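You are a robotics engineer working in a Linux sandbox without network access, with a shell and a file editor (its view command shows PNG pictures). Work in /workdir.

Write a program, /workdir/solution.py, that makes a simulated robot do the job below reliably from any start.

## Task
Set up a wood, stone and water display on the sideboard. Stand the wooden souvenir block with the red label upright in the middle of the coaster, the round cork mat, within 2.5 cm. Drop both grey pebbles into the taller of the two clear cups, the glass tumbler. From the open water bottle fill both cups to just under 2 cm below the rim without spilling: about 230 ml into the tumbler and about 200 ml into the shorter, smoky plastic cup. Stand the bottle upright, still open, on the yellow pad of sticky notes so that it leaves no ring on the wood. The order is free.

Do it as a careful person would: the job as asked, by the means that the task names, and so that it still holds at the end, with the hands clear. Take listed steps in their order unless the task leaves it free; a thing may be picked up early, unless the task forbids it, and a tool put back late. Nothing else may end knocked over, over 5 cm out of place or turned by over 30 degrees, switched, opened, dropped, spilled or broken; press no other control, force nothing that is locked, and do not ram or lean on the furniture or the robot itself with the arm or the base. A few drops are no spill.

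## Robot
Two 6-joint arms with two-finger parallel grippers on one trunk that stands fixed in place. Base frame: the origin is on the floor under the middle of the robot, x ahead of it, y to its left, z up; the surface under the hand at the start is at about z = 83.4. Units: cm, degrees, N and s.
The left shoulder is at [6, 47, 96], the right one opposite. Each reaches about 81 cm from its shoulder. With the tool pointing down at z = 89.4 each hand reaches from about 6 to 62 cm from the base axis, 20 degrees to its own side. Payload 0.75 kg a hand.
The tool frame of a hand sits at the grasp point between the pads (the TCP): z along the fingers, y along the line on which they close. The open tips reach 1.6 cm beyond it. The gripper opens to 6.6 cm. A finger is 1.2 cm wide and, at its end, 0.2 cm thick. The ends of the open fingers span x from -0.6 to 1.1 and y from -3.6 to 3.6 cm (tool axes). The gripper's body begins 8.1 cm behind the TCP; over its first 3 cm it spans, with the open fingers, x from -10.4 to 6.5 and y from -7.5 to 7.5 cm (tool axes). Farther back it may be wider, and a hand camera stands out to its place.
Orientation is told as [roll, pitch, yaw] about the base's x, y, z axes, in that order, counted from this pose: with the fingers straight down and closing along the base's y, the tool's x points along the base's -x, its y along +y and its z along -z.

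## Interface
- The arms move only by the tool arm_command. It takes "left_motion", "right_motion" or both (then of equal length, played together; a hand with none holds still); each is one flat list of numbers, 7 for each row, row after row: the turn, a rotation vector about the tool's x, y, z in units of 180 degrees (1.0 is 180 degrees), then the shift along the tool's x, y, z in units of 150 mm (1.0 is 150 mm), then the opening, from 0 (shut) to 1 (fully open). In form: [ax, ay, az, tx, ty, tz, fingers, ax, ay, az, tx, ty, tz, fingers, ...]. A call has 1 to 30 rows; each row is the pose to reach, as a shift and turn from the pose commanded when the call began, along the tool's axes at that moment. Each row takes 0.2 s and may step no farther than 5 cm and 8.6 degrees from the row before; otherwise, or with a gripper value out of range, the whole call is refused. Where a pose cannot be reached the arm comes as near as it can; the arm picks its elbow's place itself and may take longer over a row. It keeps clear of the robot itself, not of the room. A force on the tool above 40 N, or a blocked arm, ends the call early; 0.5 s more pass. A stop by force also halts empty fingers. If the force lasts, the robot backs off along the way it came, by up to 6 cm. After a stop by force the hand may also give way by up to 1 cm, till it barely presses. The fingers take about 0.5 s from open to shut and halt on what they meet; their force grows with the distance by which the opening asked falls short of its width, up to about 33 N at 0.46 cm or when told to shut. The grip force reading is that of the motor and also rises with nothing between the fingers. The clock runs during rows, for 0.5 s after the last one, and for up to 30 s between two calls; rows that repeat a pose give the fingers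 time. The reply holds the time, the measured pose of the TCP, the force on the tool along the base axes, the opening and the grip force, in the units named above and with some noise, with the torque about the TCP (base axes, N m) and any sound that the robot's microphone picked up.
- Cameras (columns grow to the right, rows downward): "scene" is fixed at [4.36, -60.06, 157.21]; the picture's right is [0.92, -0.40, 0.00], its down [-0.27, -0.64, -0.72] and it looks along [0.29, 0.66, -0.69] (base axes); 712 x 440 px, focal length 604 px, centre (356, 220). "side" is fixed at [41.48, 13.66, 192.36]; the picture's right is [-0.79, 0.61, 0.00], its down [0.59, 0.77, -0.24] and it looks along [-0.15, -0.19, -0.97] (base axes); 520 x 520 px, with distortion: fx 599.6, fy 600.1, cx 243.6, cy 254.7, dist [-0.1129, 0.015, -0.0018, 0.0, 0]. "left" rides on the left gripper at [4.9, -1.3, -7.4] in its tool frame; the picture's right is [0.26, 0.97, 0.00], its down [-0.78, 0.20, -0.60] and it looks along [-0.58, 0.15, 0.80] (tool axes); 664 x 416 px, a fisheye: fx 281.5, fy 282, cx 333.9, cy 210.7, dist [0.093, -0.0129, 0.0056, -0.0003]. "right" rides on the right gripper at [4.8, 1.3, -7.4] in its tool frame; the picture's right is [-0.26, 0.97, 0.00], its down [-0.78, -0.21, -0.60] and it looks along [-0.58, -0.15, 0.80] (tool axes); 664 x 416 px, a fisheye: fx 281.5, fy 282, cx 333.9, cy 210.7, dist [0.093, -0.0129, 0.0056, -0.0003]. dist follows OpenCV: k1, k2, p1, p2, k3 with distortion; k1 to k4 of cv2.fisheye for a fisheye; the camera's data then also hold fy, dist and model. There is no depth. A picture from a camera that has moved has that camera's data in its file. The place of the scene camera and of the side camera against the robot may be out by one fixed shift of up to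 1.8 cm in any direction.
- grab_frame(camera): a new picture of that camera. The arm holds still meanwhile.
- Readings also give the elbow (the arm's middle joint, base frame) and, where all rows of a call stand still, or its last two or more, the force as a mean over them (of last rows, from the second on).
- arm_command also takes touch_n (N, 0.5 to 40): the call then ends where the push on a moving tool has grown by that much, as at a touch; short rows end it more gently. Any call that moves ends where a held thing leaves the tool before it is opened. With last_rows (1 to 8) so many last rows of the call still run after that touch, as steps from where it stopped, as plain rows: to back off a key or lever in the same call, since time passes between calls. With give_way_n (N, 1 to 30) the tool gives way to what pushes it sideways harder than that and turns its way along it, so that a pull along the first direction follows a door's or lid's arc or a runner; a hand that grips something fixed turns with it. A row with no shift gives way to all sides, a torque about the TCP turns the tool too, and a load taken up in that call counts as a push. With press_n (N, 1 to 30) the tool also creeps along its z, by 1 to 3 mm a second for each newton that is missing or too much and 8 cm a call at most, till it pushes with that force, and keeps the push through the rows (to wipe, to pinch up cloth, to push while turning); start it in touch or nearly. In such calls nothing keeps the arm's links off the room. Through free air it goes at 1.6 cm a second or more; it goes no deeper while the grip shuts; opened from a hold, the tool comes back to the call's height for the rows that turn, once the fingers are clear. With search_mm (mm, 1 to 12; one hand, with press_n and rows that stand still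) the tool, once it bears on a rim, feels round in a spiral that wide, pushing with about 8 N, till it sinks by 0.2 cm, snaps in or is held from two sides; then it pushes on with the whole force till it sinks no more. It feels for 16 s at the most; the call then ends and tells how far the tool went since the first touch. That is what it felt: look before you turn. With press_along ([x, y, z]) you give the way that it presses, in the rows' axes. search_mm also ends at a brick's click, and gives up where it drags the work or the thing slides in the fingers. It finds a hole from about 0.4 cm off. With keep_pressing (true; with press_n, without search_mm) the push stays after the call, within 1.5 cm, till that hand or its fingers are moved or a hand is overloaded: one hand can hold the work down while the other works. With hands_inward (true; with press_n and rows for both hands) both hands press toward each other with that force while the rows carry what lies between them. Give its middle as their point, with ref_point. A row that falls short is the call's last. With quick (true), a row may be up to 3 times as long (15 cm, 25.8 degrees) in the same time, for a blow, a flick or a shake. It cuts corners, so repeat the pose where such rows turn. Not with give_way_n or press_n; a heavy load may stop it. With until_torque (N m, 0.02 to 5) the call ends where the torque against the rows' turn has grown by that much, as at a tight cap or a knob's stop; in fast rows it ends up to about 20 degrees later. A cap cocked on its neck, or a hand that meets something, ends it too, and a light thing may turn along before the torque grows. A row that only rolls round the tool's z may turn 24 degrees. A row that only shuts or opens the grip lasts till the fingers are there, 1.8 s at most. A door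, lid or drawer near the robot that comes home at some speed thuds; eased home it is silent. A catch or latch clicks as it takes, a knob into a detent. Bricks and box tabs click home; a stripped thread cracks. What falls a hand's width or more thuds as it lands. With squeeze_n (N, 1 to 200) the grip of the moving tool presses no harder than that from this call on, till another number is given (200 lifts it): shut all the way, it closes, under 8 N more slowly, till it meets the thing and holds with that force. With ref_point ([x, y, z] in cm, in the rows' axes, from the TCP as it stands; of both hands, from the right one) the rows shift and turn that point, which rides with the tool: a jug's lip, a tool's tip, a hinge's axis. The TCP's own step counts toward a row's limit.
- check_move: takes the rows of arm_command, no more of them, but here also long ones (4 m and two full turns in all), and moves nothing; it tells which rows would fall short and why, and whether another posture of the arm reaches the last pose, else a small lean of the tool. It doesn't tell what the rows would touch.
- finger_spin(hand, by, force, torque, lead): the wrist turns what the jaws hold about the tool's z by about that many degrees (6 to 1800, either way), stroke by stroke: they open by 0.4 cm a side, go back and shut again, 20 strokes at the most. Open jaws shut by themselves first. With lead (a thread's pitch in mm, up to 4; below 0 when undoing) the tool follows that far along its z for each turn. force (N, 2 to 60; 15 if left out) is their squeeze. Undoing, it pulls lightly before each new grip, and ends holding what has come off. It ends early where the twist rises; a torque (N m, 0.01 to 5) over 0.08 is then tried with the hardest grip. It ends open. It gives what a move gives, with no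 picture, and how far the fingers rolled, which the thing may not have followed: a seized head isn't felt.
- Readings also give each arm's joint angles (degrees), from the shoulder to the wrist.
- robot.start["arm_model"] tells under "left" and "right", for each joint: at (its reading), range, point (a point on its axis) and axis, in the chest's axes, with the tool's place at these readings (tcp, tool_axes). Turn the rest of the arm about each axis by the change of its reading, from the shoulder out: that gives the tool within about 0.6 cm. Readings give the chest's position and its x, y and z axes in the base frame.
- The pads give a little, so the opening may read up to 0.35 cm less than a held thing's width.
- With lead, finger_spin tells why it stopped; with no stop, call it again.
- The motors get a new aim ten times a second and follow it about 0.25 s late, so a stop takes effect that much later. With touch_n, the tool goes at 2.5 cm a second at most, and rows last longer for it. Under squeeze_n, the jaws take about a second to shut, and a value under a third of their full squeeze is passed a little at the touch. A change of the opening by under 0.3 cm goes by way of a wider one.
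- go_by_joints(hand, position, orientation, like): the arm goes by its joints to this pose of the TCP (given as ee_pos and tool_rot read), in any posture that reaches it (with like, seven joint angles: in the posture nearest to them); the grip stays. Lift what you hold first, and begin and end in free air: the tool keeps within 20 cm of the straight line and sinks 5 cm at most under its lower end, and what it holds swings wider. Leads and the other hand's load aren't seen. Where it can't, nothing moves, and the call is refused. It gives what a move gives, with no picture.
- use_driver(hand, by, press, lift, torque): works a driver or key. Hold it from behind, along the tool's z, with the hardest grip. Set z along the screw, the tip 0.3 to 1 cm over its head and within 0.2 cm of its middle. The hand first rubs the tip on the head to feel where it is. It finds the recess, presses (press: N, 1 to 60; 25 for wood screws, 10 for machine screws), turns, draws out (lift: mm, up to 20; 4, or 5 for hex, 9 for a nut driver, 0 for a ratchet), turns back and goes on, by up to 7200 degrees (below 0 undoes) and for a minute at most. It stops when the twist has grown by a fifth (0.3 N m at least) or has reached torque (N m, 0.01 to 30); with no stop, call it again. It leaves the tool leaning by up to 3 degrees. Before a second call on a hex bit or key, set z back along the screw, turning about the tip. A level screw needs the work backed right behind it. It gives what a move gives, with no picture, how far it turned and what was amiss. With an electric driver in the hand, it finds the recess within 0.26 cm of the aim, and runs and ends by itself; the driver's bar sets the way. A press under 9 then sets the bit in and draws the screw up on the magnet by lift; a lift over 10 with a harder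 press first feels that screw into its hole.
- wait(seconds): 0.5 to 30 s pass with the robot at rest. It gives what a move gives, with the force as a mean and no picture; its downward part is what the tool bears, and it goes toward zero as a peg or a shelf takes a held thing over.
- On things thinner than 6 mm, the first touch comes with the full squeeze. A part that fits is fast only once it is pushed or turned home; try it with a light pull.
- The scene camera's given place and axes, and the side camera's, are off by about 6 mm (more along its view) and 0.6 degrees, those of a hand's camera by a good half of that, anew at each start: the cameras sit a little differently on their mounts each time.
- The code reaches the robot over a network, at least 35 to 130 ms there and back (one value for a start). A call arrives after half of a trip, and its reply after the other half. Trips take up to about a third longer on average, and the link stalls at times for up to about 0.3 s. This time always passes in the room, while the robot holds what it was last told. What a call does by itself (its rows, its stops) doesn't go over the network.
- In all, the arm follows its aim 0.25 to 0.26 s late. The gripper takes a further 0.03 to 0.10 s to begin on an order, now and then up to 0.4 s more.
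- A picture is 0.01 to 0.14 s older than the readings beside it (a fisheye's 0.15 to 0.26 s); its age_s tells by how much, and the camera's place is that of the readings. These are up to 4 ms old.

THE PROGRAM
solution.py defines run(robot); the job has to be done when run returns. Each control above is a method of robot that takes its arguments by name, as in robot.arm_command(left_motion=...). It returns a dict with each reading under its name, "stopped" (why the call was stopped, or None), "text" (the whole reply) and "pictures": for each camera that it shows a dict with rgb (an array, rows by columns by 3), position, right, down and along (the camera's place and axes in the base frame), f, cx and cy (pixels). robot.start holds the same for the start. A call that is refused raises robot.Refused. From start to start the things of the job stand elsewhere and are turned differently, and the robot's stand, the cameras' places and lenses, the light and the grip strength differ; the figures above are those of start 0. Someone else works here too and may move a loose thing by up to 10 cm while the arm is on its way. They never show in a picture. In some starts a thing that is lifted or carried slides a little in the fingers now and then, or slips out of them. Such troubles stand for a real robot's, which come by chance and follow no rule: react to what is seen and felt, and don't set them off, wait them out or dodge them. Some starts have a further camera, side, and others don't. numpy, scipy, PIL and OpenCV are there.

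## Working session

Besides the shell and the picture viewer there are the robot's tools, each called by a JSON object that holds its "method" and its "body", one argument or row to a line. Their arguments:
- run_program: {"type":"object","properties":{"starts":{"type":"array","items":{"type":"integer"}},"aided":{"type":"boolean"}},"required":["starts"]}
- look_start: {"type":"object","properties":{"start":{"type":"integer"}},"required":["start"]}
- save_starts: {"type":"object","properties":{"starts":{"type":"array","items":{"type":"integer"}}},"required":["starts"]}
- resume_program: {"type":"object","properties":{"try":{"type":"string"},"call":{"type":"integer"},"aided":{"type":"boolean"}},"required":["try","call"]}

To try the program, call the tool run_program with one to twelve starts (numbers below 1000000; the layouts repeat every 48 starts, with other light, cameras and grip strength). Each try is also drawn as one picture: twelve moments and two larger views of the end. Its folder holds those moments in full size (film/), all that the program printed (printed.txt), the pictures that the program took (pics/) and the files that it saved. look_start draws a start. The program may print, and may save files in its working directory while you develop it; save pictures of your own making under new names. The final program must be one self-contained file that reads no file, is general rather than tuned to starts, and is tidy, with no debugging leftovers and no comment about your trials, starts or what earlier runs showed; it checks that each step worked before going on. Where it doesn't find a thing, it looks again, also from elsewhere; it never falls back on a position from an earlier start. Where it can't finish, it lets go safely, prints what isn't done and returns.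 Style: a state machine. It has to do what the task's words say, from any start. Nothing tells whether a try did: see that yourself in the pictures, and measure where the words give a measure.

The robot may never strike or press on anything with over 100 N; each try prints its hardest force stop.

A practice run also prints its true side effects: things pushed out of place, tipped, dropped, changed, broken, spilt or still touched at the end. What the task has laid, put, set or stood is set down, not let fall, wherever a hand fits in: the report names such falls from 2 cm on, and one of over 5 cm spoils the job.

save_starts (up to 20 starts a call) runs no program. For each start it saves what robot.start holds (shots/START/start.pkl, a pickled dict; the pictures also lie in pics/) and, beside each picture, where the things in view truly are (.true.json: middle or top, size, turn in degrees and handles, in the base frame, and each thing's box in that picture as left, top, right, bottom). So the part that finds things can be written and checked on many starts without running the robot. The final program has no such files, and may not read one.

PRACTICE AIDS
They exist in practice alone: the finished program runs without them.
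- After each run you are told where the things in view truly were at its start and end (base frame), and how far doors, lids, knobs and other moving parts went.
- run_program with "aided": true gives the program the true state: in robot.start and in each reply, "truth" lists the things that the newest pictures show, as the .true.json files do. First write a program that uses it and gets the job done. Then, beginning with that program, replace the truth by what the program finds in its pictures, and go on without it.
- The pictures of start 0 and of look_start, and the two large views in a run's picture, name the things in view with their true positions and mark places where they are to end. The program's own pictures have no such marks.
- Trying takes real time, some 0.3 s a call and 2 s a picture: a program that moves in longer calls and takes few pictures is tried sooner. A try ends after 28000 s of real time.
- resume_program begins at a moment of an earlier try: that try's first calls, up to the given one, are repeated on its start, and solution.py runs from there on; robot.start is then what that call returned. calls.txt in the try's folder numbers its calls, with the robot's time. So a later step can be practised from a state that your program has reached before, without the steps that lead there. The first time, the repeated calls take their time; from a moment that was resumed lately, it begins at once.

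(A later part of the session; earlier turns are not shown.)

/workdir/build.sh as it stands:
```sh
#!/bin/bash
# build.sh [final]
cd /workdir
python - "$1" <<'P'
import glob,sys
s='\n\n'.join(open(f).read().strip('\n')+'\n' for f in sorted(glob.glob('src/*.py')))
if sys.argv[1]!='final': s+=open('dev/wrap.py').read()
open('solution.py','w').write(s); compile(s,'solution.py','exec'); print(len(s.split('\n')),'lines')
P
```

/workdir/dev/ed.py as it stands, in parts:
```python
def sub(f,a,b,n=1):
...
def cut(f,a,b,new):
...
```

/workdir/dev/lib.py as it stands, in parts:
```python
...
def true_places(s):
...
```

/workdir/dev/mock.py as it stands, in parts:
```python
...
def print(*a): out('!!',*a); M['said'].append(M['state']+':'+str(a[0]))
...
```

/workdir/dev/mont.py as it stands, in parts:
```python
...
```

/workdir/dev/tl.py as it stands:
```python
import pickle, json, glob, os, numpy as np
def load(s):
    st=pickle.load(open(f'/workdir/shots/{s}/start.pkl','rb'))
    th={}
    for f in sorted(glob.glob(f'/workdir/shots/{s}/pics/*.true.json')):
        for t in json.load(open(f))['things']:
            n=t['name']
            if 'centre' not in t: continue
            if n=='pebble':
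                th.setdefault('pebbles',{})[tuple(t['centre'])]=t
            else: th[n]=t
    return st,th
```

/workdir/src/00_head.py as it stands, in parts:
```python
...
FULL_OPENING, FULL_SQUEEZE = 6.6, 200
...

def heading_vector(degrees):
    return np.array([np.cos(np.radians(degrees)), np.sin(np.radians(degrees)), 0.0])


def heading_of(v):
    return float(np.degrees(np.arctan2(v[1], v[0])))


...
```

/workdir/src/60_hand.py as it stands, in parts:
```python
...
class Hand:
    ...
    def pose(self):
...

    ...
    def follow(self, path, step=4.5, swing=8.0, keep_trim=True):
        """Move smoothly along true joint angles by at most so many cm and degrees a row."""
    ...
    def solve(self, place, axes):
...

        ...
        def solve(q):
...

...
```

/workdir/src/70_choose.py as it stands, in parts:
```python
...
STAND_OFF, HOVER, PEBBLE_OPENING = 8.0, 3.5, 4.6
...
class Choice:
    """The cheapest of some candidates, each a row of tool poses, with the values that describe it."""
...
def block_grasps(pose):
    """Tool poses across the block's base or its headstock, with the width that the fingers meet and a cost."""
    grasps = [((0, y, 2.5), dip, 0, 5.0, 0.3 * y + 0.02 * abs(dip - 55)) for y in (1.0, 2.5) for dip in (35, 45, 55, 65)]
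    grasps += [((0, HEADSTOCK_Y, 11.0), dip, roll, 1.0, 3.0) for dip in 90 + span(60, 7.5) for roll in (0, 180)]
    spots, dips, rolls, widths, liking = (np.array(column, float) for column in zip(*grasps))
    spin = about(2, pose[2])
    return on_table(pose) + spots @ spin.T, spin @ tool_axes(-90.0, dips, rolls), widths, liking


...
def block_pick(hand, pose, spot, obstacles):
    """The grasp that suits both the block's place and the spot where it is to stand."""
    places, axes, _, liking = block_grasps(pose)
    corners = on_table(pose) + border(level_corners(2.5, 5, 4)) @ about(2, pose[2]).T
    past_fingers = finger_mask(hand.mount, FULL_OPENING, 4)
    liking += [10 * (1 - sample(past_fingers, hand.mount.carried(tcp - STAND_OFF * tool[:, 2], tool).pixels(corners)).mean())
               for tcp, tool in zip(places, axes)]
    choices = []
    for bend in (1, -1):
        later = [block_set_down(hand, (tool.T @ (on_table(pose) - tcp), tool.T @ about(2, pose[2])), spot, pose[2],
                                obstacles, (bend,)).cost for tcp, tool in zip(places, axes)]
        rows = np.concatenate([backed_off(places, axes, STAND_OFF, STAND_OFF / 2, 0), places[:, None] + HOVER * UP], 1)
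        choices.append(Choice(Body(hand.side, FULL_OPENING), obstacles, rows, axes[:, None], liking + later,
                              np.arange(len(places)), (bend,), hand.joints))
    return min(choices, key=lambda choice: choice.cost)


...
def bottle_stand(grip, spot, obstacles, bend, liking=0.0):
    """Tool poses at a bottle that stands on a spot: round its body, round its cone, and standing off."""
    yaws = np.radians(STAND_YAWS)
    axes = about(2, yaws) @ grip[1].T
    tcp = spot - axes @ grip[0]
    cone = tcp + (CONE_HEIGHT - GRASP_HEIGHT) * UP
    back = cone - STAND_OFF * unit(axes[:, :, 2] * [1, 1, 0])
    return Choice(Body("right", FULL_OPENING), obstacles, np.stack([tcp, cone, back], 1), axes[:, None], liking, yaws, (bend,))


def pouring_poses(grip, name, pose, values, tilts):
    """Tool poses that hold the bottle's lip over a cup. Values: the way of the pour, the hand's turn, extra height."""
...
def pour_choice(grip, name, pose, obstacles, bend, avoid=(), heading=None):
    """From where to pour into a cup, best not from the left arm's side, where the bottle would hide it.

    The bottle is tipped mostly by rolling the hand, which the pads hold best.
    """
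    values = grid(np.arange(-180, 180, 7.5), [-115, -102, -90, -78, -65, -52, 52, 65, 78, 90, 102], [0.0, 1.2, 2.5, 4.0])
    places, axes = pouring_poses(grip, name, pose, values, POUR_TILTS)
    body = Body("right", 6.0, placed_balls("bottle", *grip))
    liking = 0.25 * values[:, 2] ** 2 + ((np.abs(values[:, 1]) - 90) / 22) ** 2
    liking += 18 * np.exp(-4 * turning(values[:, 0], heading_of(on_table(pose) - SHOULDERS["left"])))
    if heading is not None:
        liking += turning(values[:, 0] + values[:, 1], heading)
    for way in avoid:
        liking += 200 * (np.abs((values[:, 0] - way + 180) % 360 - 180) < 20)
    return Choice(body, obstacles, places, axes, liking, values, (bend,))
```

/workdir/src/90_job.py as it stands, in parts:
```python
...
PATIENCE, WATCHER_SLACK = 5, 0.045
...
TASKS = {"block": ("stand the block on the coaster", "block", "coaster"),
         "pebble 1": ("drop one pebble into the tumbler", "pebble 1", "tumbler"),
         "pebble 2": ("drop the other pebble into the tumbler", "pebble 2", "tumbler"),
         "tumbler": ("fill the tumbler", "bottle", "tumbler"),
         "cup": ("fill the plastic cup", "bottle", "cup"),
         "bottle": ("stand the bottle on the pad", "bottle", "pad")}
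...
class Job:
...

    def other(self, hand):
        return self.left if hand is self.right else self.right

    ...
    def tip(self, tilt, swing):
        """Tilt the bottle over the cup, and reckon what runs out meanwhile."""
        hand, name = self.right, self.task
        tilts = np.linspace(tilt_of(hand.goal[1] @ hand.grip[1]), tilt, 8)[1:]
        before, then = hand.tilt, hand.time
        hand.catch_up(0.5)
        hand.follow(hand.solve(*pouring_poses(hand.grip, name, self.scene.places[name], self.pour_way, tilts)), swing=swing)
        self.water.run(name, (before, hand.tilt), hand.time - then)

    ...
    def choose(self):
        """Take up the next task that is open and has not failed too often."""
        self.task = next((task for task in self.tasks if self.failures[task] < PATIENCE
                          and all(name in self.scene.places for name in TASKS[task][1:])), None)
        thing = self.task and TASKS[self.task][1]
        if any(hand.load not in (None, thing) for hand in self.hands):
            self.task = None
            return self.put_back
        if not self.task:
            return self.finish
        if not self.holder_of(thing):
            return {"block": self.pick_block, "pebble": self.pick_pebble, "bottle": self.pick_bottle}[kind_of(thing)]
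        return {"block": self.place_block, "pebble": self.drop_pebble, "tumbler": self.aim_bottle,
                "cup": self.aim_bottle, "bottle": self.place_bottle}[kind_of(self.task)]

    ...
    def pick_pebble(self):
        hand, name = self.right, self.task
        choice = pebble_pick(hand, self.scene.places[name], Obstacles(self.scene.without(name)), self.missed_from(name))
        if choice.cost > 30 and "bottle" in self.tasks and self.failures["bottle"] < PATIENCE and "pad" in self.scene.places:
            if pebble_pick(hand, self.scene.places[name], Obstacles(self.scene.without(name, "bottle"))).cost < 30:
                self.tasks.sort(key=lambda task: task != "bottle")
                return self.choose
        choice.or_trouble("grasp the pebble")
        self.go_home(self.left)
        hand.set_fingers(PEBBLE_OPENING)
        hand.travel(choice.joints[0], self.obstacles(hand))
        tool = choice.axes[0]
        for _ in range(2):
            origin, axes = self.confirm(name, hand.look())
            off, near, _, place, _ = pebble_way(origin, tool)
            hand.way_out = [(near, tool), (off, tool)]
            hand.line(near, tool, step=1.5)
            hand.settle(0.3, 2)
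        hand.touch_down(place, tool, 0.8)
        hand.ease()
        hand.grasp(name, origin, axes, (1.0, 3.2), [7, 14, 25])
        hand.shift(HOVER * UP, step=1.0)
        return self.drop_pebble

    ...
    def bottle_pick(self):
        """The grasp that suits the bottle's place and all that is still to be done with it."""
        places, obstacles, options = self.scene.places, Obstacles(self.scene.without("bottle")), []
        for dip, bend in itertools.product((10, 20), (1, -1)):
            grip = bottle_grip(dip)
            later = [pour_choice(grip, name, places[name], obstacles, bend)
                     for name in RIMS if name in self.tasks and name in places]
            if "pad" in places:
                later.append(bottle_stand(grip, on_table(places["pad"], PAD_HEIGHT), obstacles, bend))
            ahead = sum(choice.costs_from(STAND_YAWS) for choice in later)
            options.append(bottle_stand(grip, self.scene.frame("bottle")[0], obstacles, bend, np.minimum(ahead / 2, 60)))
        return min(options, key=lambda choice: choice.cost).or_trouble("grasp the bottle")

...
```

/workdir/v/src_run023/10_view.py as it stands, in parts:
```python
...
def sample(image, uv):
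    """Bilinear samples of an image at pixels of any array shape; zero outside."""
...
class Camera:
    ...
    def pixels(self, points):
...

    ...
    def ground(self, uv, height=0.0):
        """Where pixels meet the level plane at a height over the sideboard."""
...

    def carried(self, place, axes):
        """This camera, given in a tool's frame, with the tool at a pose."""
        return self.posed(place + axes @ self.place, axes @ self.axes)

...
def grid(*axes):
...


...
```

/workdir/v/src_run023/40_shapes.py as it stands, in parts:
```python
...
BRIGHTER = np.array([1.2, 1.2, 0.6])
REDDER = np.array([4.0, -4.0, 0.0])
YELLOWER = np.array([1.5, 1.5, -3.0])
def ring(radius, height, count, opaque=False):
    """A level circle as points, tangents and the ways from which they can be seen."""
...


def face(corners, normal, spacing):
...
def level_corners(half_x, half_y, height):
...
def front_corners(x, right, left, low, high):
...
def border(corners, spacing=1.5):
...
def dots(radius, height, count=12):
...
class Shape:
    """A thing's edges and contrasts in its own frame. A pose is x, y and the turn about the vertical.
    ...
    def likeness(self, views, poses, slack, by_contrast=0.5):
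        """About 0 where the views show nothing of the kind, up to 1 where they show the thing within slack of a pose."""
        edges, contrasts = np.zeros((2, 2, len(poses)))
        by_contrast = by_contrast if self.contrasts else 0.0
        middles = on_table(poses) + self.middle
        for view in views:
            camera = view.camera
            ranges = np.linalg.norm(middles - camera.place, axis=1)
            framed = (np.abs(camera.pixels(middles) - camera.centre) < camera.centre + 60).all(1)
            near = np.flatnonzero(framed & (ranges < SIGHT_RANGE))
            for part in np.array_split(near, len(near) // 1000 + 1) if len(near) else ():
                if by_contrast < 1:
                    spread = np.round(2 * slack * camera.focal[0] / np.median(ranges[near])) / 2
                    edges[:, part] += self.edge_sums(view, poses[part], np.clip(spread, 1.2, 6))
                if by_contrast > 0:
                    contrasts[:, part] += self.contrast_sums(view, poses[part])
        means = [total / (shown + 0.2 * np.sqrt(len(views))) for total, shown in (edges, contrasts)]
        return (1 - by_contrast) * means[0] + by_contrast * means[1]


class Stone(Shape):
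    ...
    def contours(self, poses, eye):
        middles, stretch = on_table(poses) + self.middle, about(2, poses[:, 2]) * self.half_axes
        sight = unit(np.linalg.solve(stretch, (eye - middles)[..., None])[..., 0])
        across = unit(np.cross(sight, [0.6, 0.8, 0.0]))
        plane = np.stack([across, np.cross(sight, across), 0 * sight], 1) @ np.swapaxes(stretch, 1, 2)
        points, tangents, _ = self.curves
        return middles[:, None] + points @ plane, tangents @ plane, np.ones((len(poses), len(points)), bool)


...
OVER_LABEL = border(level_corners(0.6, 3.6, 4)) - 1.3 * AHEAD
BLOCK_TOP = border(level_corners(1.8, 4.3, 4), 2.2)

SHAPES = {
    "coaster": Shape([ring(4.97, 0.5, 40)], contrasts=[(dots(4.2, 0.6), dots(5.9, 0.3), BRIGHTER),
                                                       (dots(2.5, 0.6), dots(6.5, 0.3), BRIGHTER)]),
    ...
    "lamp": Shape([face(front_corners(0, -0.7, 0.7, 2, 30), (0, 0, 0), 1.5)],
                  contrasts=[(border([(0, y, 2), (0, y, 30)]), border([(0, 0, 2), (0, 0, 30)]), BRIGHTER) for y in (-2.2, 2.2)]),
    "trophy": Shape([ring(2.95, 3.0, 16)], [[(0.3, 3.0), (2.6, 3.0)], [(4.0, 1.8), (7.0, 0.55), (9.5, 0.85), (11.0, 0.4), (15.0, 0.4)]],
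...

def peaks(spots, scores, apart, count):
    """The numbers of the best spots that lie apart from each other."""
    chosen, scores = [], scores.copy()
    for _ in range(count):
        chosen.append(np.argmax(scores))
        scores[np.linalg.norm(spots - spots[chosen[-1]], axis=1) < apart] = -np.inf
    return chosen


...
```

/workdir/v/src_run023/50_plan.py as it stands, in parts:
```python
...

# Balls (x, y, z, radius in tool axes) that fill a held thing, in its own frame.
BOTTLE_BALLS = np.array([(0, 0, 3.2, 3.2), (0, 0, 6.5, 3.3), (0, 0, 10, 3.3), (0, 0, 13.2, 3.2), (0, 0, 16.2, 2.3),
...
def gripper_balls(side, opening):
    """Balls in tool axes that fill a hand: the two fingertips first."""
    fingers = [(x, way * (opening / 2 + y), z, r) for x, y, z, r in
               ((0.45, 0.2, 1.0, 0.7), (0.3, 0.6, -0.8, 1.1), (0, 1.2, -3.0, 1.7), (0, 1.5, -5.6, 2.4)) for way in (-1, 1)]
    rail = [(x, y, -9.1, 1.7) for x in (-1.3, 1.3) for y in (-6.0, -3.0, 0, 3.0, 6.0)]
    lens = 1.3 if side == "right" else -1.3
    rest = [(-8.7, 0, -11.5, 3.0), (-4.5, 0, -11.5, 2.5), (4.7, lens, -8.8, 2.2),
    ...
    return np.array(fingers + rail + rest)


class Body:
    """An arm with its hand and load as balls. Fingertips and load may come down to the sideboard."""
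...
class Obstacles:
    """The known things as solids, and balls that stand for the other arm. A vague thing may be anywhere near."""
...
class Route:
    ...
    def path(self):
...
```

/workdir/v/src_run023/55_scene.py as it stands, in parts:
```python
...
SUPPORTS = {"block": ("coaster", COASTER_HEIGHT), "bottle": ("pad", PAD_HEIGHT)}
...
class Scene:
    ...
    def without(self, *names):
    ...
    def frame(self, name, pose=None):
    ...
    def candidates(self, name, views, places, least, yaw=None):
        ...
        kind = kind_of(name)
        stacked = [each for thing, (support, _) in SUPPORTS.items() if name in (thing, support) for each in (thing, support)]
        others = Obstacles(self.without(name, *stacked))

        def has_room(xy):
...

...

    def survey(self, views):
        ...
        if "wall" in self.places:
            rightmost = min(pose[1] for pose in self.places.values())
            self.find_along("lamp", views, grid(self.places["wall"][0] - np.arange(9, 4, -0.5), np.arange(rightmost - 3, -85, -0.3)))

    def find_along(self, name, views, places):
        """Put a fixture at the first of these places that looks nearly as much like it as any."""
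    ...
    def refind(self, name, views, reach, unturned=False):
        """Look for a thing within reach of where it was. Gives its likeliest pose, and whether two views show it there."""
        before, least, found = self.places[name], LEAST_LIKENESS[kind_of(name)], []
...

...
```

```bash
cd /workdir && cat > /tmp/e.py <<'E'
exec(open('/workdir/dev/ed.py').read())
f='src/40_shapes.py'
sub(f,'''        return middles[:, None] + points @ plane, tangents @ plane, np.ones((len(poses), len(points)), bool)''','''        return middles[:, None] + points @ plane, tangents @ plane, np.ones((len(poses), len(points)), bool)''')
sub(f,'''"""About 0 where the views show nothing of the kind, up to 1 where they show the thing within slack of a pose."""''','''"""About 0 where the views show nothing of the kind, up to 1 where the thing is within slack of a pose."""''')
sub(f,'''BLOCK_TOP = border(level_corners(1.8, 4.3, 4), 2.2)
''','''BLOCK_TOP = border(level_corners(1.8, 4.3, 4), 2.2)
CHEST_FRONT = border(front_corners(-6.75, -9.5, 9.5, 2, 10.5), 3)
LAMP_POST = border([(0, 0, 2), (0, 0, 30)])
''')
cut(f,'''                  contrasts=[(border([(0, y, 2), (0, y, 30)])''','''}


def peaks''','''                  contrasts=[(LAMP_POST + [0, y, 0], LAMP_POST, BRIGHTER) for y in (-2.2, 2.2)]),
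    "trophy": Shape([ring(2.95, 3.0, 16)],
                    [[(0.3, 3.0), (2.6, 3.0)], [(4.0, 1.8), (7.0, 0.55), (9.5, 0.85), (11.0, 0.4), (15.0, 0.4)]],
                    contrasts=[(dots(1.0, 17.3, 8), dots(3.2, 17.3, 8), YELLOWER),
                               (dots(1.0, 4.6, 8), dots(3.0, 4.6, 8), YELLOWER)]),
    "chest": Shape([face(front_corners(-6.75, -11, 11, 0.2, 12), (0, 0, 0), 1.2)],
                   contrasts=[(CHEST_FRONT, CHEST_FRONT * [1, 1.35, 1.9] - [0, 0, 5.6], REDDER)]),
''')
f='src/50_plan.py'
sub(f,'''# Balls (x, y, z, radius in tool axes) that fill a held thing, in its own frame.''','''# Balls (x, y, z, radius) that fill a held thing, in its own frame.''')
sub(f,'''    fingers = [(x, way * (opening / 2 + y), z, r) for x, y, z, r in
               ((0.45, 0.2, 1.0, 0.7), (0.3, 0.6, -0.8, 1.1), (0, 1.2, -3.0, 1.7), (0, 1.5, -5.6, 2.4)) for way in (-1, 1)]
''','''    finger = (0.45, 0.2, 1.0, 0.7), (0.3, 0.6, -0.8, 1.1), (0, 1.2, -3.0, 1.7), (0, 1.5, -5.6, 2.4)
    fingers = [(x, way * (opening / 2 + y), z, r) for x, y, z, r in finger for way in (-1, 1)]
''')
f='src/55_scene.py'
sub(f,'''        stacked = [each for thing, (support, _) in SUPPORTS.items() if name in (thing, support) for each in (thing, support)]
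        others = Obstacles(self.without(name, *stacked))
''','''        stacks = [(thing, support) for thing, (support, _) in SUPPORTS.items()]
        others = Obstacles(self.without(*next((stack for stack in stacks if name in stack), [name])))
''')
sub(f,'''            rightmost = min(pose[1] for pose in self.places.values())
            self.find_along("lamp", views, grid(self.places["wall"][0] - np.arange(9, 4, -0.5), np.arange(rightmost - 3, -85, -0.3)))
''','''            back, rightmost = self.places["wall"][0], min(pose[1] for pose in self.places.values())
            self.find_along("lamp", views, grid(back - np.arange(9, 4, -0.5), np.arange(rightmost - 3, -85, -0.3)))
''')
sub(f,'''"""Look for a thing within reach of where it was. Gives its likeliest pose, and whether two views show it there."""''','''"""Look for a thing within reach of where it was. Gives its likeliest pose, and whether two views show it."""''')
f='src/70_choose.py'
sub(f,'''    grasps = [((0, y, 2.5), dip, 0, 5.0, 0.3 * y + 0.02 * abs(dip - 55)) for y in (1.0, 2.5) for dip in (35, 45, 55, 65)]''','''    grasps = [((0, y, 2.5), dip, 0, 5.0, 0.3 * y + 0.02 * abs(dip - 55)) for y in (1, 2.5) for dip in (35, 45, 55, 65)]''')
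sub(f,'''    liking += [10 * (1 - sample(past_fingers, hand.mount.carried(tcp - STAND_OFF * tool[:, 2], tool).pixels(corners)).mean())
               for tcp, tool in zip(places, axes)]
''','''    cameras = [hand.mount.carried(tcp - STAND_OFF * tool[:, 2], tool) for tcp, tool in zip(places, axes)]
    liking += [10 * (1 - sample(past_fingers, camera.pixels(corners)).mean()) for camera in cameras]
''')
sub(f,'''    return Choice(Body("right", FULL_OPENING), obstacles, np.stack([tcp, cone, back], 1), axes[:, None], liking, yaws, (bend,))''','''    places = np.stack([tcp, cone, back], 1)
    return Choice(Body("right", FULL_OPENING), obstacles, places, axes[:, None], liking, yaws, (bend,))''')
sub(f,'''    values = grid(np.arange(-180, 180, 7.5), [-115, -102, -90, -78, -65, -52, 52, 65, 78, 90, 102], [0.0, 1.2, 2.5, 4.0])''','''    swivels = [-115, -102, -90, -78, -65, -52, 52, 65, 78, 90, 102]
    values = grid(np.arange(-180, 180, 7.5), swivels, [0.0, 1.2, 2.5, 4.0])''')
f='src/90_job.py'
sub(f,'''        hand.follow(hand.solve(*pouring_poses(hand.grip, name, self.scene.places[name], self.pour_way, tilts)), swing=swing)''','''        poses = pouring_poses(hand.grip, name, self.scene.places[name], self.pour_way, tilts)
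        hand.follow(hand.solve(*poses), swing=swing)''')
sub(f,'''        if choice.cost > 30 and "bottle" in self.tasks and self.failures["bottle"] < PATIENCE and "pad" in self.scene.places:
''','''        if choice.cost > 30 and self.is_open("bottle"):
''')
sub(f,'''        self.task = next((task for task in self.tasks if self.failures[task] < PATIENCE
                          and all(name in self.scene.places for name in TASKS[task][1:])), None)
''','''        self.task = next(filter(self.is_open, self.tasks), None)
''')
sub(f,'''"""Take up the next task that is open and has not failed too often."""''','''"""Take up the next task that is open."""''')
sub(f,'''    def other(self, hand):''','''    def is_open(self, task):
        """Whether a task is still to be done, has not failed too often and has its things in sight."""
        return (task in self.tasks and self.failures[task] < PATIENCE
                and all(name in self.scene.places for name in TASKS[task][1:]))

    def other(self, hand):''')
sub(f,'''            options.append(bottle_stand(grip, self.scene.frame("bottle")[0], obstacles, bend, np.minimum(ahead / 2, 60)))''','''            options.append(bottle_stand(grip, spot, obstacles, bend, np.minimum(ahead / 2, 60)))''')
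sub(f,'''        places, obstacles, options = self.scene.places, Obstacles(self.scene.without("bottle")), []
''','''        places, obstacles = self.scene.places, Obstacles(self.scene.without("bottle"))
        spot, options = self.scene.frame("bottle")[0], []
''')
E
python /tmp/e.py; awk 'length>120{print FILENAME":"FNR": "length}' src/*.py; cat src/*.py > /tmp/all.py; python - <<'E'
import ast,re,collections
s=open('/tmp/all.py').read(); t=ast.parse(s)
names=[n.name for n in ast.walk(t) if isinstance(n,(ast.FunctionDef,ast.ClassDef))]+[x.id for n in t.body if isinstance(n,ast.Assign) for tt in n.targets for x in ast.walk(tt) if isinstance(x,ast.Name)]
attrs=set(re.findall(r'self\.(\w+)',s))
for n in set(names)|attrs:
    if len(re.findall(r'\b'+n+r'\b',s))<2: print('unused',n)
E
grep -n "ground(" src/*.py dev/mock.py dev/wrap.py dev/lib.py
```

```text
unused ground
unused heading_vector
src/10_view.py:46:    def ground(self, uv, height=0.0):
```

```bash
cd /workdir && grep -n "heading_vector\|\.ground(" dev/mock.py dev/wrap.py dev/lib.py; cat > /tmp/e.py <<'E'
exec(open('/workdir/dev/ed.py').read())
cut('src/10_view.py','''    def ground(''','''    def carried(''','')
cut('src/00_head.py','''def heading_vector(''','''def heading_of(''','')
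E
python /tmp/e.py; ./build.sh; (timeout 570 python dev/mock.py 0-47 5 q move 2>&1 | tail -12 | cut -c1-200)
```

```text
dev/mock.py:104:        p=T[name]+np.r_[heading_vector(M['rng'].uniform(0,360))[:2]*M['rng'].uniform(4,10),0]
2182 lines
                                          ~~~~~~~^^
  File "<string>", line 1637, in run
  File "/workdir/dev/mock.py", line 113, in g
    if M['move'] and job.task 
47/5 FAIL t145 cpu  4 pics25 pitch 0 tilt 0 gap(2.1, 'tumbler', 'drop_pebble', 'right') cost(5, 'grasp the block') 1 Traceback (most recent call last):
  File "/workdir/dev/mock.py", line 131, in one
    try: job=M['job']=Job(FakeRobot(st)); job.run()
                                          ~~~~~~~^^
  File "<string>", line 1637, in run
  File "/workdir/dev/mock.py", line 113, in g
    if M['move'] and job.task 
failed 48 of 48 risk, pebble time, time [  0.42   3.72 123.29]
```

```bash
cd /workdir && sed -i '0,/^def /s//def heading_vector(d): return np.array([np.cos(np.radians(d)),np.sin(np.radians(d)),0.])\ndef /' dev/mock.py && (timeout 570 python dev/mock.py 0-47 5 q move 2>&1 | tail -12 | cut -c1-200)
```

```text
13/5 ok   t403 cpu 20 pics52 pitch 9 tilt45 gap(1.0, 'bottle', 'drop_pebble', 'right') cost(16, 'grasp the block') 4 place_block:right arm cannot reach there. | (moved cup) | aim_bottle:cup is not whe
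26/5 ok   t331 cpu 15 pics45 pitch 7 tilt45 gap(-0.4, 'wall', 'place_bottle', 'right') cost(6, 'grasp the block') 2 (moved pebble 2) | pick_pebble:pebble 2 is not where it was.
29/5 ok   t322 cpu 16 pics45 pitch26 tilt46 gap(-0.2, 'wall', 'place_bottle', 'right') cost(7, 'grasp the pebble') 2 (moved coaster) | place_block:coaster is not where it was.
37/5 ok   t332 cpu 17 pics45 pitch17 tilt45 gap(-1.8, 'tumbler', 'drop_pebble', 'right') cost(5, 'grasp the block') 2 (moved coaster) | place_block:coaster is not where it was.
failed 0 of 48 risk, pebble time, time [  1.05   8.98 331.64]
```

```bash
cd /workdir && sed -n 1,175p dev/mock.py
```

```text
# kinematic mock: python dev/mock.py starts(seq like 0-47 or 3,5) seed [v] [move] [slip]
import os
os.environ['OMP_NUM_THREADS']=os.environ['OPENBLAS_NUM_THREADS']='1'
exec(open('/workdir/dev/lib.py').read())
import traceback, multiprocessing, builtins
cv2.setNumThreads(1)
M=dict()
def heading_vector(d): return np.array([np.cos(np.radians(d)),np.sin(np.radians(d)),0.])
def out(*a):
    M['log'].append(' '.join(str(x) for x in a))
    if M['v']: builtins.print(*a)
def print(*a): out('!!',*a); M['said'].append(M['state']+':'+str(a[0]))
class Refused(Exception): pass
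class FakeRobot:
    Refused=Refused
    def __init__(s,st): s.start=st
class FakeView:
    def __init__(s,hand):
        s.side=hand.side; s.tcp,s.tool=hand.pose; s.camera=hand.mount.carried(s.tcp,s.tool); s.truth={k:v.copy() for k,v in M['truth'].items() if k not in M['held'].values()}
    def hiding(s,*a): return s
    def sees(s,name):
        if name not in s.truth: return False
        c=SHAPES[kind_of(name)].contours(s.truth[name][None],s.camera.place)[0][0]
        return ((np.linalg.norm(c-s.camera.place,axis=1)<62)&(np.abs(s.camera.pixels(c)-s.camera.centre)<s.camera.centre-4).all(1)).mean()>.3
calibrate_mount=lambda m,rgb:m
def calibrate_arms(views): return {s:np.zeros(6) for s in SHOULDERS}
Hand.view_of=lambda h,p:FakeView(h)
def look(h,still=True):
    if still: h.rest(.7)
    M['pics']+=1; return FakeView(h)
Hand.look=look
def noise(sd): return M['rng'].normal(0,sd,2)
def survey(S,views):
    S.places={k:p+np.r_[noise(.3),0] for k,p in M['truth'].items()}
    if M['rng'].random()<.7: S.places['pebble 1'],S.places['pebble 2']=S.places['pebble 2'],S.places['pebble 1']; T=M['truth']; T['pebble 1'],T['pebble 2']=T['pebble 2'],T['pebble 1']
Scene.survey=survey
def spot(S,name,view,**k):
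    if not view.sees(name) or flat_distance(view.truth[name],S.places[name])>(7 if name=='block' else 2.2): return None
    p=view.truth[name]+np.r_[noise(.2),0]
    return on_table(p,S.base_of(name,p)),about(2,p[2])
Scene.spot=spot
def refind(S,name,views,reach,unturned=False):
    if any(v.sees(name) for v in views) and flat_distance(M['truth'][name],S.places[name])<reach:
        return M['truth'][name]+np.r_[noise(.25),0],True
    return S.places[name],False
Scene.refind=refind
Scene.pebbles_inside=lambda S,v:M['inside']
def check_grip(h,view):
    if not M.get('slid'):
        M['slid']=True; o,a=h.grip; r=M['rng']; t=turn(np.radians(r.normal(0,[1,3,1]))); h.grip=(t@(o-a[:,2]*abs(r.normal(0,.6))),t@a)
Hand.check_grip=check_grip
WIDTH={'bottle':5.9,'pebble':2.1}
def command(h,aims,**k):
    if not np.isfinite(aims).all(): raise Exception('nan')
    P,A,_=forward(h.side,np.vstack([h.aim,aims]))
    if len(aims)>30 or np.linalg.norm(np.diff(P,axis=0),axis=1).max()>5 or np.degrees(np.linalg.norm(turn_of(A[1:]@np.swapaxes(A[:-1],1,2)),axis=1)).max()>8.6: out('ROW TOO LONG'); M['said'].append('ROW')
    spare=np.degrees(np.minimum(aims-JOINT_RANGES[:,0],JOINT_RANGES[:,1]-aims).min())
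    if spare<-.5 or np.abs(aims[:,4]).min()<.12: M['said'].append('LIMIT %s %.0f q5 %.0f'%(M['state'],spare,np.degrees(np.abs(aims[:,4]).min())))
    M['t']+=.2*len(aims)+.6; M['calls']+=1; job=M['job']
    body=h.body; skip=list(M['held'].values())+M['near']
    for n,p in M['truth'].items():
        if n in skip or (n=='tumbler' and M['state']=='drop_pebble' and flat_distance(P[-1],p)<2.5 and flat_distance(P[0],p)<4): continue
        if M['state']=='survey' and n=='chest': continue
        g=(Obstacles({n:p}).distance(body.centres(aims))-body.radii).min()
        if g<M['gap'][0] and not (n in('coaster','pad') and h.load): M['gap']=(round(float(g),1),n,M['state'],h.side)
    g=(Obstacles({},job.other(h).room).distance(body.centres(aims))-body.radii).min()
    if g<M['gap'][0]: M['gap']=(round(float(g),1),'arm',M['state'],h.side)
    if h.load=='bottle' and M['state'] not in('pour','check_level'):
        B=A@h.grip[1]; M['pitch']=max(M['pitch'],np.abs(np.degrees(np.arcsin((A[:,:,1]*np.cross(B[:,:,2],UP)).sum(1)))).max()); M['tilt']=max(M['tilt'],np.degrees(np.arccos(B[:,2,2].clip(-1,1))).max())
    if h.load and kind_of(h.load)=='pebble':
        hh=P[1:,2]-TABLE-1.4; T=M['truth']; outside=np.hypot(*(P[1:,:2]-T['tumbler'][:2]).T)>2.6
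        pr=np.clip(1-(P[1:,0]-T['wall'][0]+33)/(1.5*np.maximum(hh,.1)),0,1)*outside*np.clip(hh/8,0,1); M['risk']+=.2*pr.sum()+.6*pr[-1]; M['tp']+=.2*outside.sum()+.6*outside[-1]
    h.aim=aims[-1]; h.readings=aims[-1].copy(); h.time=M['t']; tcp=h.pose[0]
    if M['held'].get(h.side):
        n=M['held'][h.side]
        if h.opening>h.width+.3 or (M['slip'] and h.load and M['rng'].random()<M['slip']):
            del M['held'][h.side]; o,a=h.held_pose()
            if h.load: out('SLIP',n); M['said'].append('(slip)'); o=o+np.r_[noise(1.5),0]; M['slip']=0
            M['truth'][n]=np.r_[o[:2],np.radians(heading_of(a[:,0]))]; M['near']=M['near']+[n]
            if kind_of(n)=='pebble' and flat_distance(o,M['truth']['tumbler'])<3: M['inside']+=1; del M['truth'][n]
            h.width=h.opening
    elif h.opening==0 and h.width>0:
        n=min((n for n in M['truth'] if kind_of(n) in('block','bottle','pebble')),key=lambda n:flat_distance(M['truth'][n],tcp))
        if flat_distance(M['truth'][n],tcp)<5: M['held'][h.side]=n; M['slid']=False; h.width=WIDTH.get(kind_of(n),1.0 if tcp[2]>TABLE+8 else 5.0)
        else: h.width=0.
    else: h.width=h.opening
    if h.load and not h.holds: raise Trouble(f'the {h.load} slipped out of the fingers')
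Hand.command=command
def take_posture(h,j): h.readings=j.copy(); h.aim,h.target,h.halted=j,j,False; M['t']+=2; M['calls']+=1
Hand.take_posture=take_posture
def touch_down(h,place,axes,early,*a,**k): h.line(place+(early+.4)*UP,axes,step=1.); h.line(place,axes); M['t']+=8
Hand.touch_down=touch_down
class Gauge:
    levels=None
    def __init__(s,*a): pass
    def scores(s,v,room): pass
def pour(job):
    job.tip(70,3.); job.tip(90 if job.task=='tumbler' else 100,8.); job.tip(80,8.); job.tip(45,4.); job.water.poured[job.task][:]=volume_at(job.task,RIMS[job.task][0]-FREEBOARD); M['t']+=30; M['filled'].append(job.task)
    return job.check_level
Job.pour=pour; Water.weigh=Water.run=lambda *a,**k:None
_heads=head_table(); head_table=lambda:_heads
def shove():
    name=M['move']; T=M['truth']
    for _ in range(200):
        p=T[name]+np.r_[heading_vector(M['rng'].uniform(0,360))[:2]*M['rng'].uniform(4,10),0]
        if p[0]>T['wall'][0]-32 and Obstacles(wo(T,name)).distance(on_table(p,.2)[None])[0]>FOOTPRINTS[kind_of(name)]+(3 if name=='block' else 1.5): T[name]=p; M['said'].append(f'(moved {name})'); break
    M['move']=None
def state(n):
    f=getattr(Job,n)
    def g(job):
        M['state']=n; M['job']=job; out('%5.0f'%M['t'],'==',n,job.task)
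        if n.startswith(('pick','drop')): M['near']=[TASKS[job.task][1]] if n.startswith('pick') else []
        elif n in('aim_bottle','place_bottle','place_block','finish'): M['near']=[]
        if M['move'] and job.task and M['move'] in TASKS[job.task][1:] and M['move'] not in M['held'].values() and n.startswith(('pick','place','drop','aim')): shove()
        if len(M['log'])>1500: raise Exception('endless')
        return f(job)
    g.__name__=n; setattr(Job,n,g)
for n in 'survey recover pick_block place_block pick_pebble pinch_pebble drop_pebble check_pebble pick_bottle aim_bottle pour check_level place_bottle check_stand put_back finish'.split():
    if hasattr(Job,n): state(n)
_or=Choice.or_trouble
def or_trouble(c,what):
    out('      choice',what,'cost %.1f'%c.cost,np.round(c.values,2),'q',np.degrees(c.joints[0]).round(0)); M['cost']=max(M['cost'],(round(c.cost),what)); return _or(c,what)
Choice.or_trouble=or_trouble
def one(a):
    s,seed=a; rng=np.random.default_rng(s+1000*seed); T=true_places(s)
    if 'lid' not in T: T['lid']=T['chest']+[-3.7,-59.8,0]
    for n in NEEDED: T[n]=T[n]+np.r_[rng.normal(0,.25,2),0]
    T['lamp']=np.array([T['wall'][0]-8.3,min(-48.5,T['lid'][1]-4.5,min(T[n][1] for n in NEEDED)-12),0])
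    M.update(rng=rng,truth=T,first=dict(T),held={},near=[],log=[],said=[],t=0,calls=0,pics=0,inside=0,gap=(9,),cost=(0,''),v='v' in sys.argv,state='',filled=[],pitch=0,tilt=0,risk=0,tp=0,
             slip=.03*('slip' in sys.argv),move=NEEDED[rng.integers(8)] if 'move' in sys.argv else None)
    t0=time.process_time(); st=load(int(rng.integers(60)) if seed else s)[0]
    try: job=M['job']=Job(FakeRobot(st)); job.run()
    except Exception: M['said'].append(traceback.format_exc())
    ok=M['inside']==2 and len(set(M['filled']))==2 and flat_distance(T['block'],T['coaster'])<2.5 and flat_distance(T['bottle'],T['pad'])<1.5 and not M['held']
    said=[]; [said.append(x) for x in M['said'] if x not in said]
    return ok,M['gap'][0],len(M['said']),(M['risk'],M['tp'],M['t']),'%2d/%d %s t%3.0f cpu%3.0f pics%2d pitch%2.0f tilt%2.0f gap%s cost%s %d %s'%(s,seed,'ok  ' if ok else 'FAIL',M['t'],time.process_time()-t0,M['pics'],M['pitch'],M['tilt'],M['gap'],M['cost'],len(M['said']),' | '.join(x for x in said if 'Not done' not in x).replace('Trouble: ','').replace('the ','')[:300])
def seq(a): return [x for p in a.split(',') for x in (range(int(p.split('-')[0]),int(p.split('-')[-1])+1))]
if __name__=='__main__':
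    jobs=[(s,k) for k in seq(sys.argv[2]) for s in seq(sys.argv[1])]; bad=0; risks=[]
    with multiprocessing.Pool(2) as P:
        for ok,gap,said,risk,line in (P.imap(one,jobs) if len(jobs)>1 else map(one,jobs)):
            bad+=not ok; risks.append(risk)
            if 'q' not in sys.argv or not ok or gap<0 or said>('move' in sys.argv or 'slip' in sys.argv)*3: builtins.print(line,flush=True)
    builtins.print('failed',bad,'of',len(jobs),'risk, pebble time, time',np.mean(risks,0))
```

```bash
cd /workdir && timeout 200 python dev/mock.py 37 5 v move 2>&1 | cut -c1-150 | sed -n 1,40p; python - <<'E'
import sys; sys.path.insert(0,'dev')
from lib import *
for s in (37,26,29): print(s,{k:v.round(1) for k,v in true_places(s).items()})
E
```

```text
    0 == survey None
   30 == pick_block block
      choice grasp the block cost 4.6 3 q [ 53.  11. 105.  21.  46. -50.]
   42 == place_block block
      choice look at the coaster cost 1.9 [60. 45. 22.] q [ 75.  35.  76. -24.  27.  33.]
!! Trouble: the coaster is not where it was.
   52 == recover block
      choice look at the coaster cost 0.7 [60. 60. 30.] q [76. 32. 59. -9. 60. 18.]
      choice look at the coaster cost 2.3 [105.  50.  30.] q [ 52.  35.  62.  36.  61. -65.]
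   63 == place_block block
      choice look at the coaster cost 1.3 [105.  45.  26.] q [ 56.  22.  94.  51.  43. -81.]
   81 == check_stand block
      choice look at the block cost 0.2 [-75.  70.  30.] q [ 46. -35. 122.  10.  76. -29.]
      choice look at the block cost 0.7 [-150.   70.   30.] q [  32.    4.   86.   18.   99. -117.]
   87 == pick_pebble pebble 1
      choice grasp the pebble cost 2.9 [ 0. 50.  0.] q [ 75.  -7. 138. 127. -51. -69.]
  118 == drop_pebble pebble 1
      choice reach into the tumbler cost 1.4 [-15.  70.   0.] q [  61.   27.   66.  160.  -82. -102.]
  131 == check_pebble pebble 1
  132 == pick_pebble pebble 2
      choice grasp the pebble cost 1.6 [ 0. 70.  0.] q [  61.    7.  110.  159.  -55. -108.]
  153 == drop_pebble pebble 2
      choice reach into the tumbler cost 1.2 [ 0. 70.  0.] q [  60.   23.   73.  162.  -75. -116.]
  164 == check_pebble pebble 2
  165 == pick_bottle tumbler
      choice grasp the bottle cost 1.1 -0.26 q [ 65.  19. 130. -93.  76. 148.]
  190 == aim_bottle tumbler
      choice pour into the tumbler cost 0.9 [ 82.5 -78.    1.2] q [ 70.  17. 117. -86.  70.  85.]
      choice look at the tumbler cost 1.0 [-67.5  52.   26. ] q [ 53.   6. 100.  15.  38. -23.]
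      choice look at the tumbler cost 1.0 [-67.5  52.   26. ] q [ 53.   6. 100.  15.  38. -23.]
  204 == pour tumbler
  242 == check_level tumbler
  243 == aim_bottle cup
      choice pour into the cup cost 1.8 [ 67.5 -65.    1.2] q [ 51.  20. 105. -80.  56.  70.]
      choice look at the cup cost 2.3 [-60.  60.  35.] q [ 47.  22.  62.   7.  67. -14.]
      choice look at the cup cost 2.3 [-60.  60.  35.] q [ 47.  22.  62.   7.  67. -14.]
  252 == pour cup
  291 == check_level cup
  292 == place_bottle bottle
      choice stand the bottle on the pad cost 0.0 -0.26 q [  46.   19.  122. -105.   62.  142.]
37 {'coaster': array([31.8, 22.6,  0. ]), 'tumbler': array([38.7, -6.2,  0. ]), 'cup': array([ 51.5, -10.2,   0. ]), 'bottle': array([ 38.2, -24.4,   0. ]), 'pad': array([ 49. , -28.2,   1.3]), 'lid': array([ 42.9, -36. ,   0. ]), 'chest': array([46.6, 23.8,  0. ]), 'block': array([28.9,  4.1,  0. ]), 'trophy': array([45.9,  8.1,  0. ]), 'wall': array([54.9,  0. ,  0. ]), 'pebble 1': array([ 32.2, -15.5,   0. ]), 'pebble 2': array([ 30., -23.,   0.])}
26 {'coaster': array([32.4, 15.1,  0. ]), 'tumbler': array([ 29.7, -19.3,   0. ]), 'cup': array([ 50.5, -18.1,   0. ]), 'bottle': array([ 34. , -36.1,   0. ]), 'pad': array([ 52.5, -36.4,   3.1]), 'lid': array([ 43.5, -46. ,   0. ]), 'chest': array([47.3, 13.8,  0. ]), 'block': array([31.2,  1.2,  0. ]), 'trophy': array([46.6, -1.9,  0. ]), 'wall': array([55.6,  0. ,  0. ]), 'pebble 1': array([ 34.9, -27.3,   0. ]), 'pebble 2': array([ 40.3, -28.8,   0. ])}
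29 {'coaster': array([30.1, 12.7,  0. ]), 'tumbler': array([ 32.9, -20.1,   0. ]), 'cup': array([ 48.4, -12. ,   0. ]), 'bottle': array([ 39.9, -37.3,   0. ]), 'pad': array([ 51.3, -28.9,  -0.5]), 'lid': array([ 42.5, -46. ,   0. ]), 'chest': array([46.2, 13.8,  0. ]), 'block': array([28.7, -0.1,  0. ]), 'trophy': array([45.5, -1.9,  0. ]), 'wall': array([54.5,  0. ,  0. ]), 'pebble 1': array([ 28.9, -31.1,   0. ]), 'pebble 2': array([ 36.3, -29. ,   0. ])}
```

```bash
cd /workdir && ./build.sh && rm -rf v/src_run026 && cp -r src v/src_run026; df -h /workdir | tail -1; du -sh runs
```

```text
2182 lines
/dev/vda        252G  3.8G   78G   5% /
2.0G	runs
```

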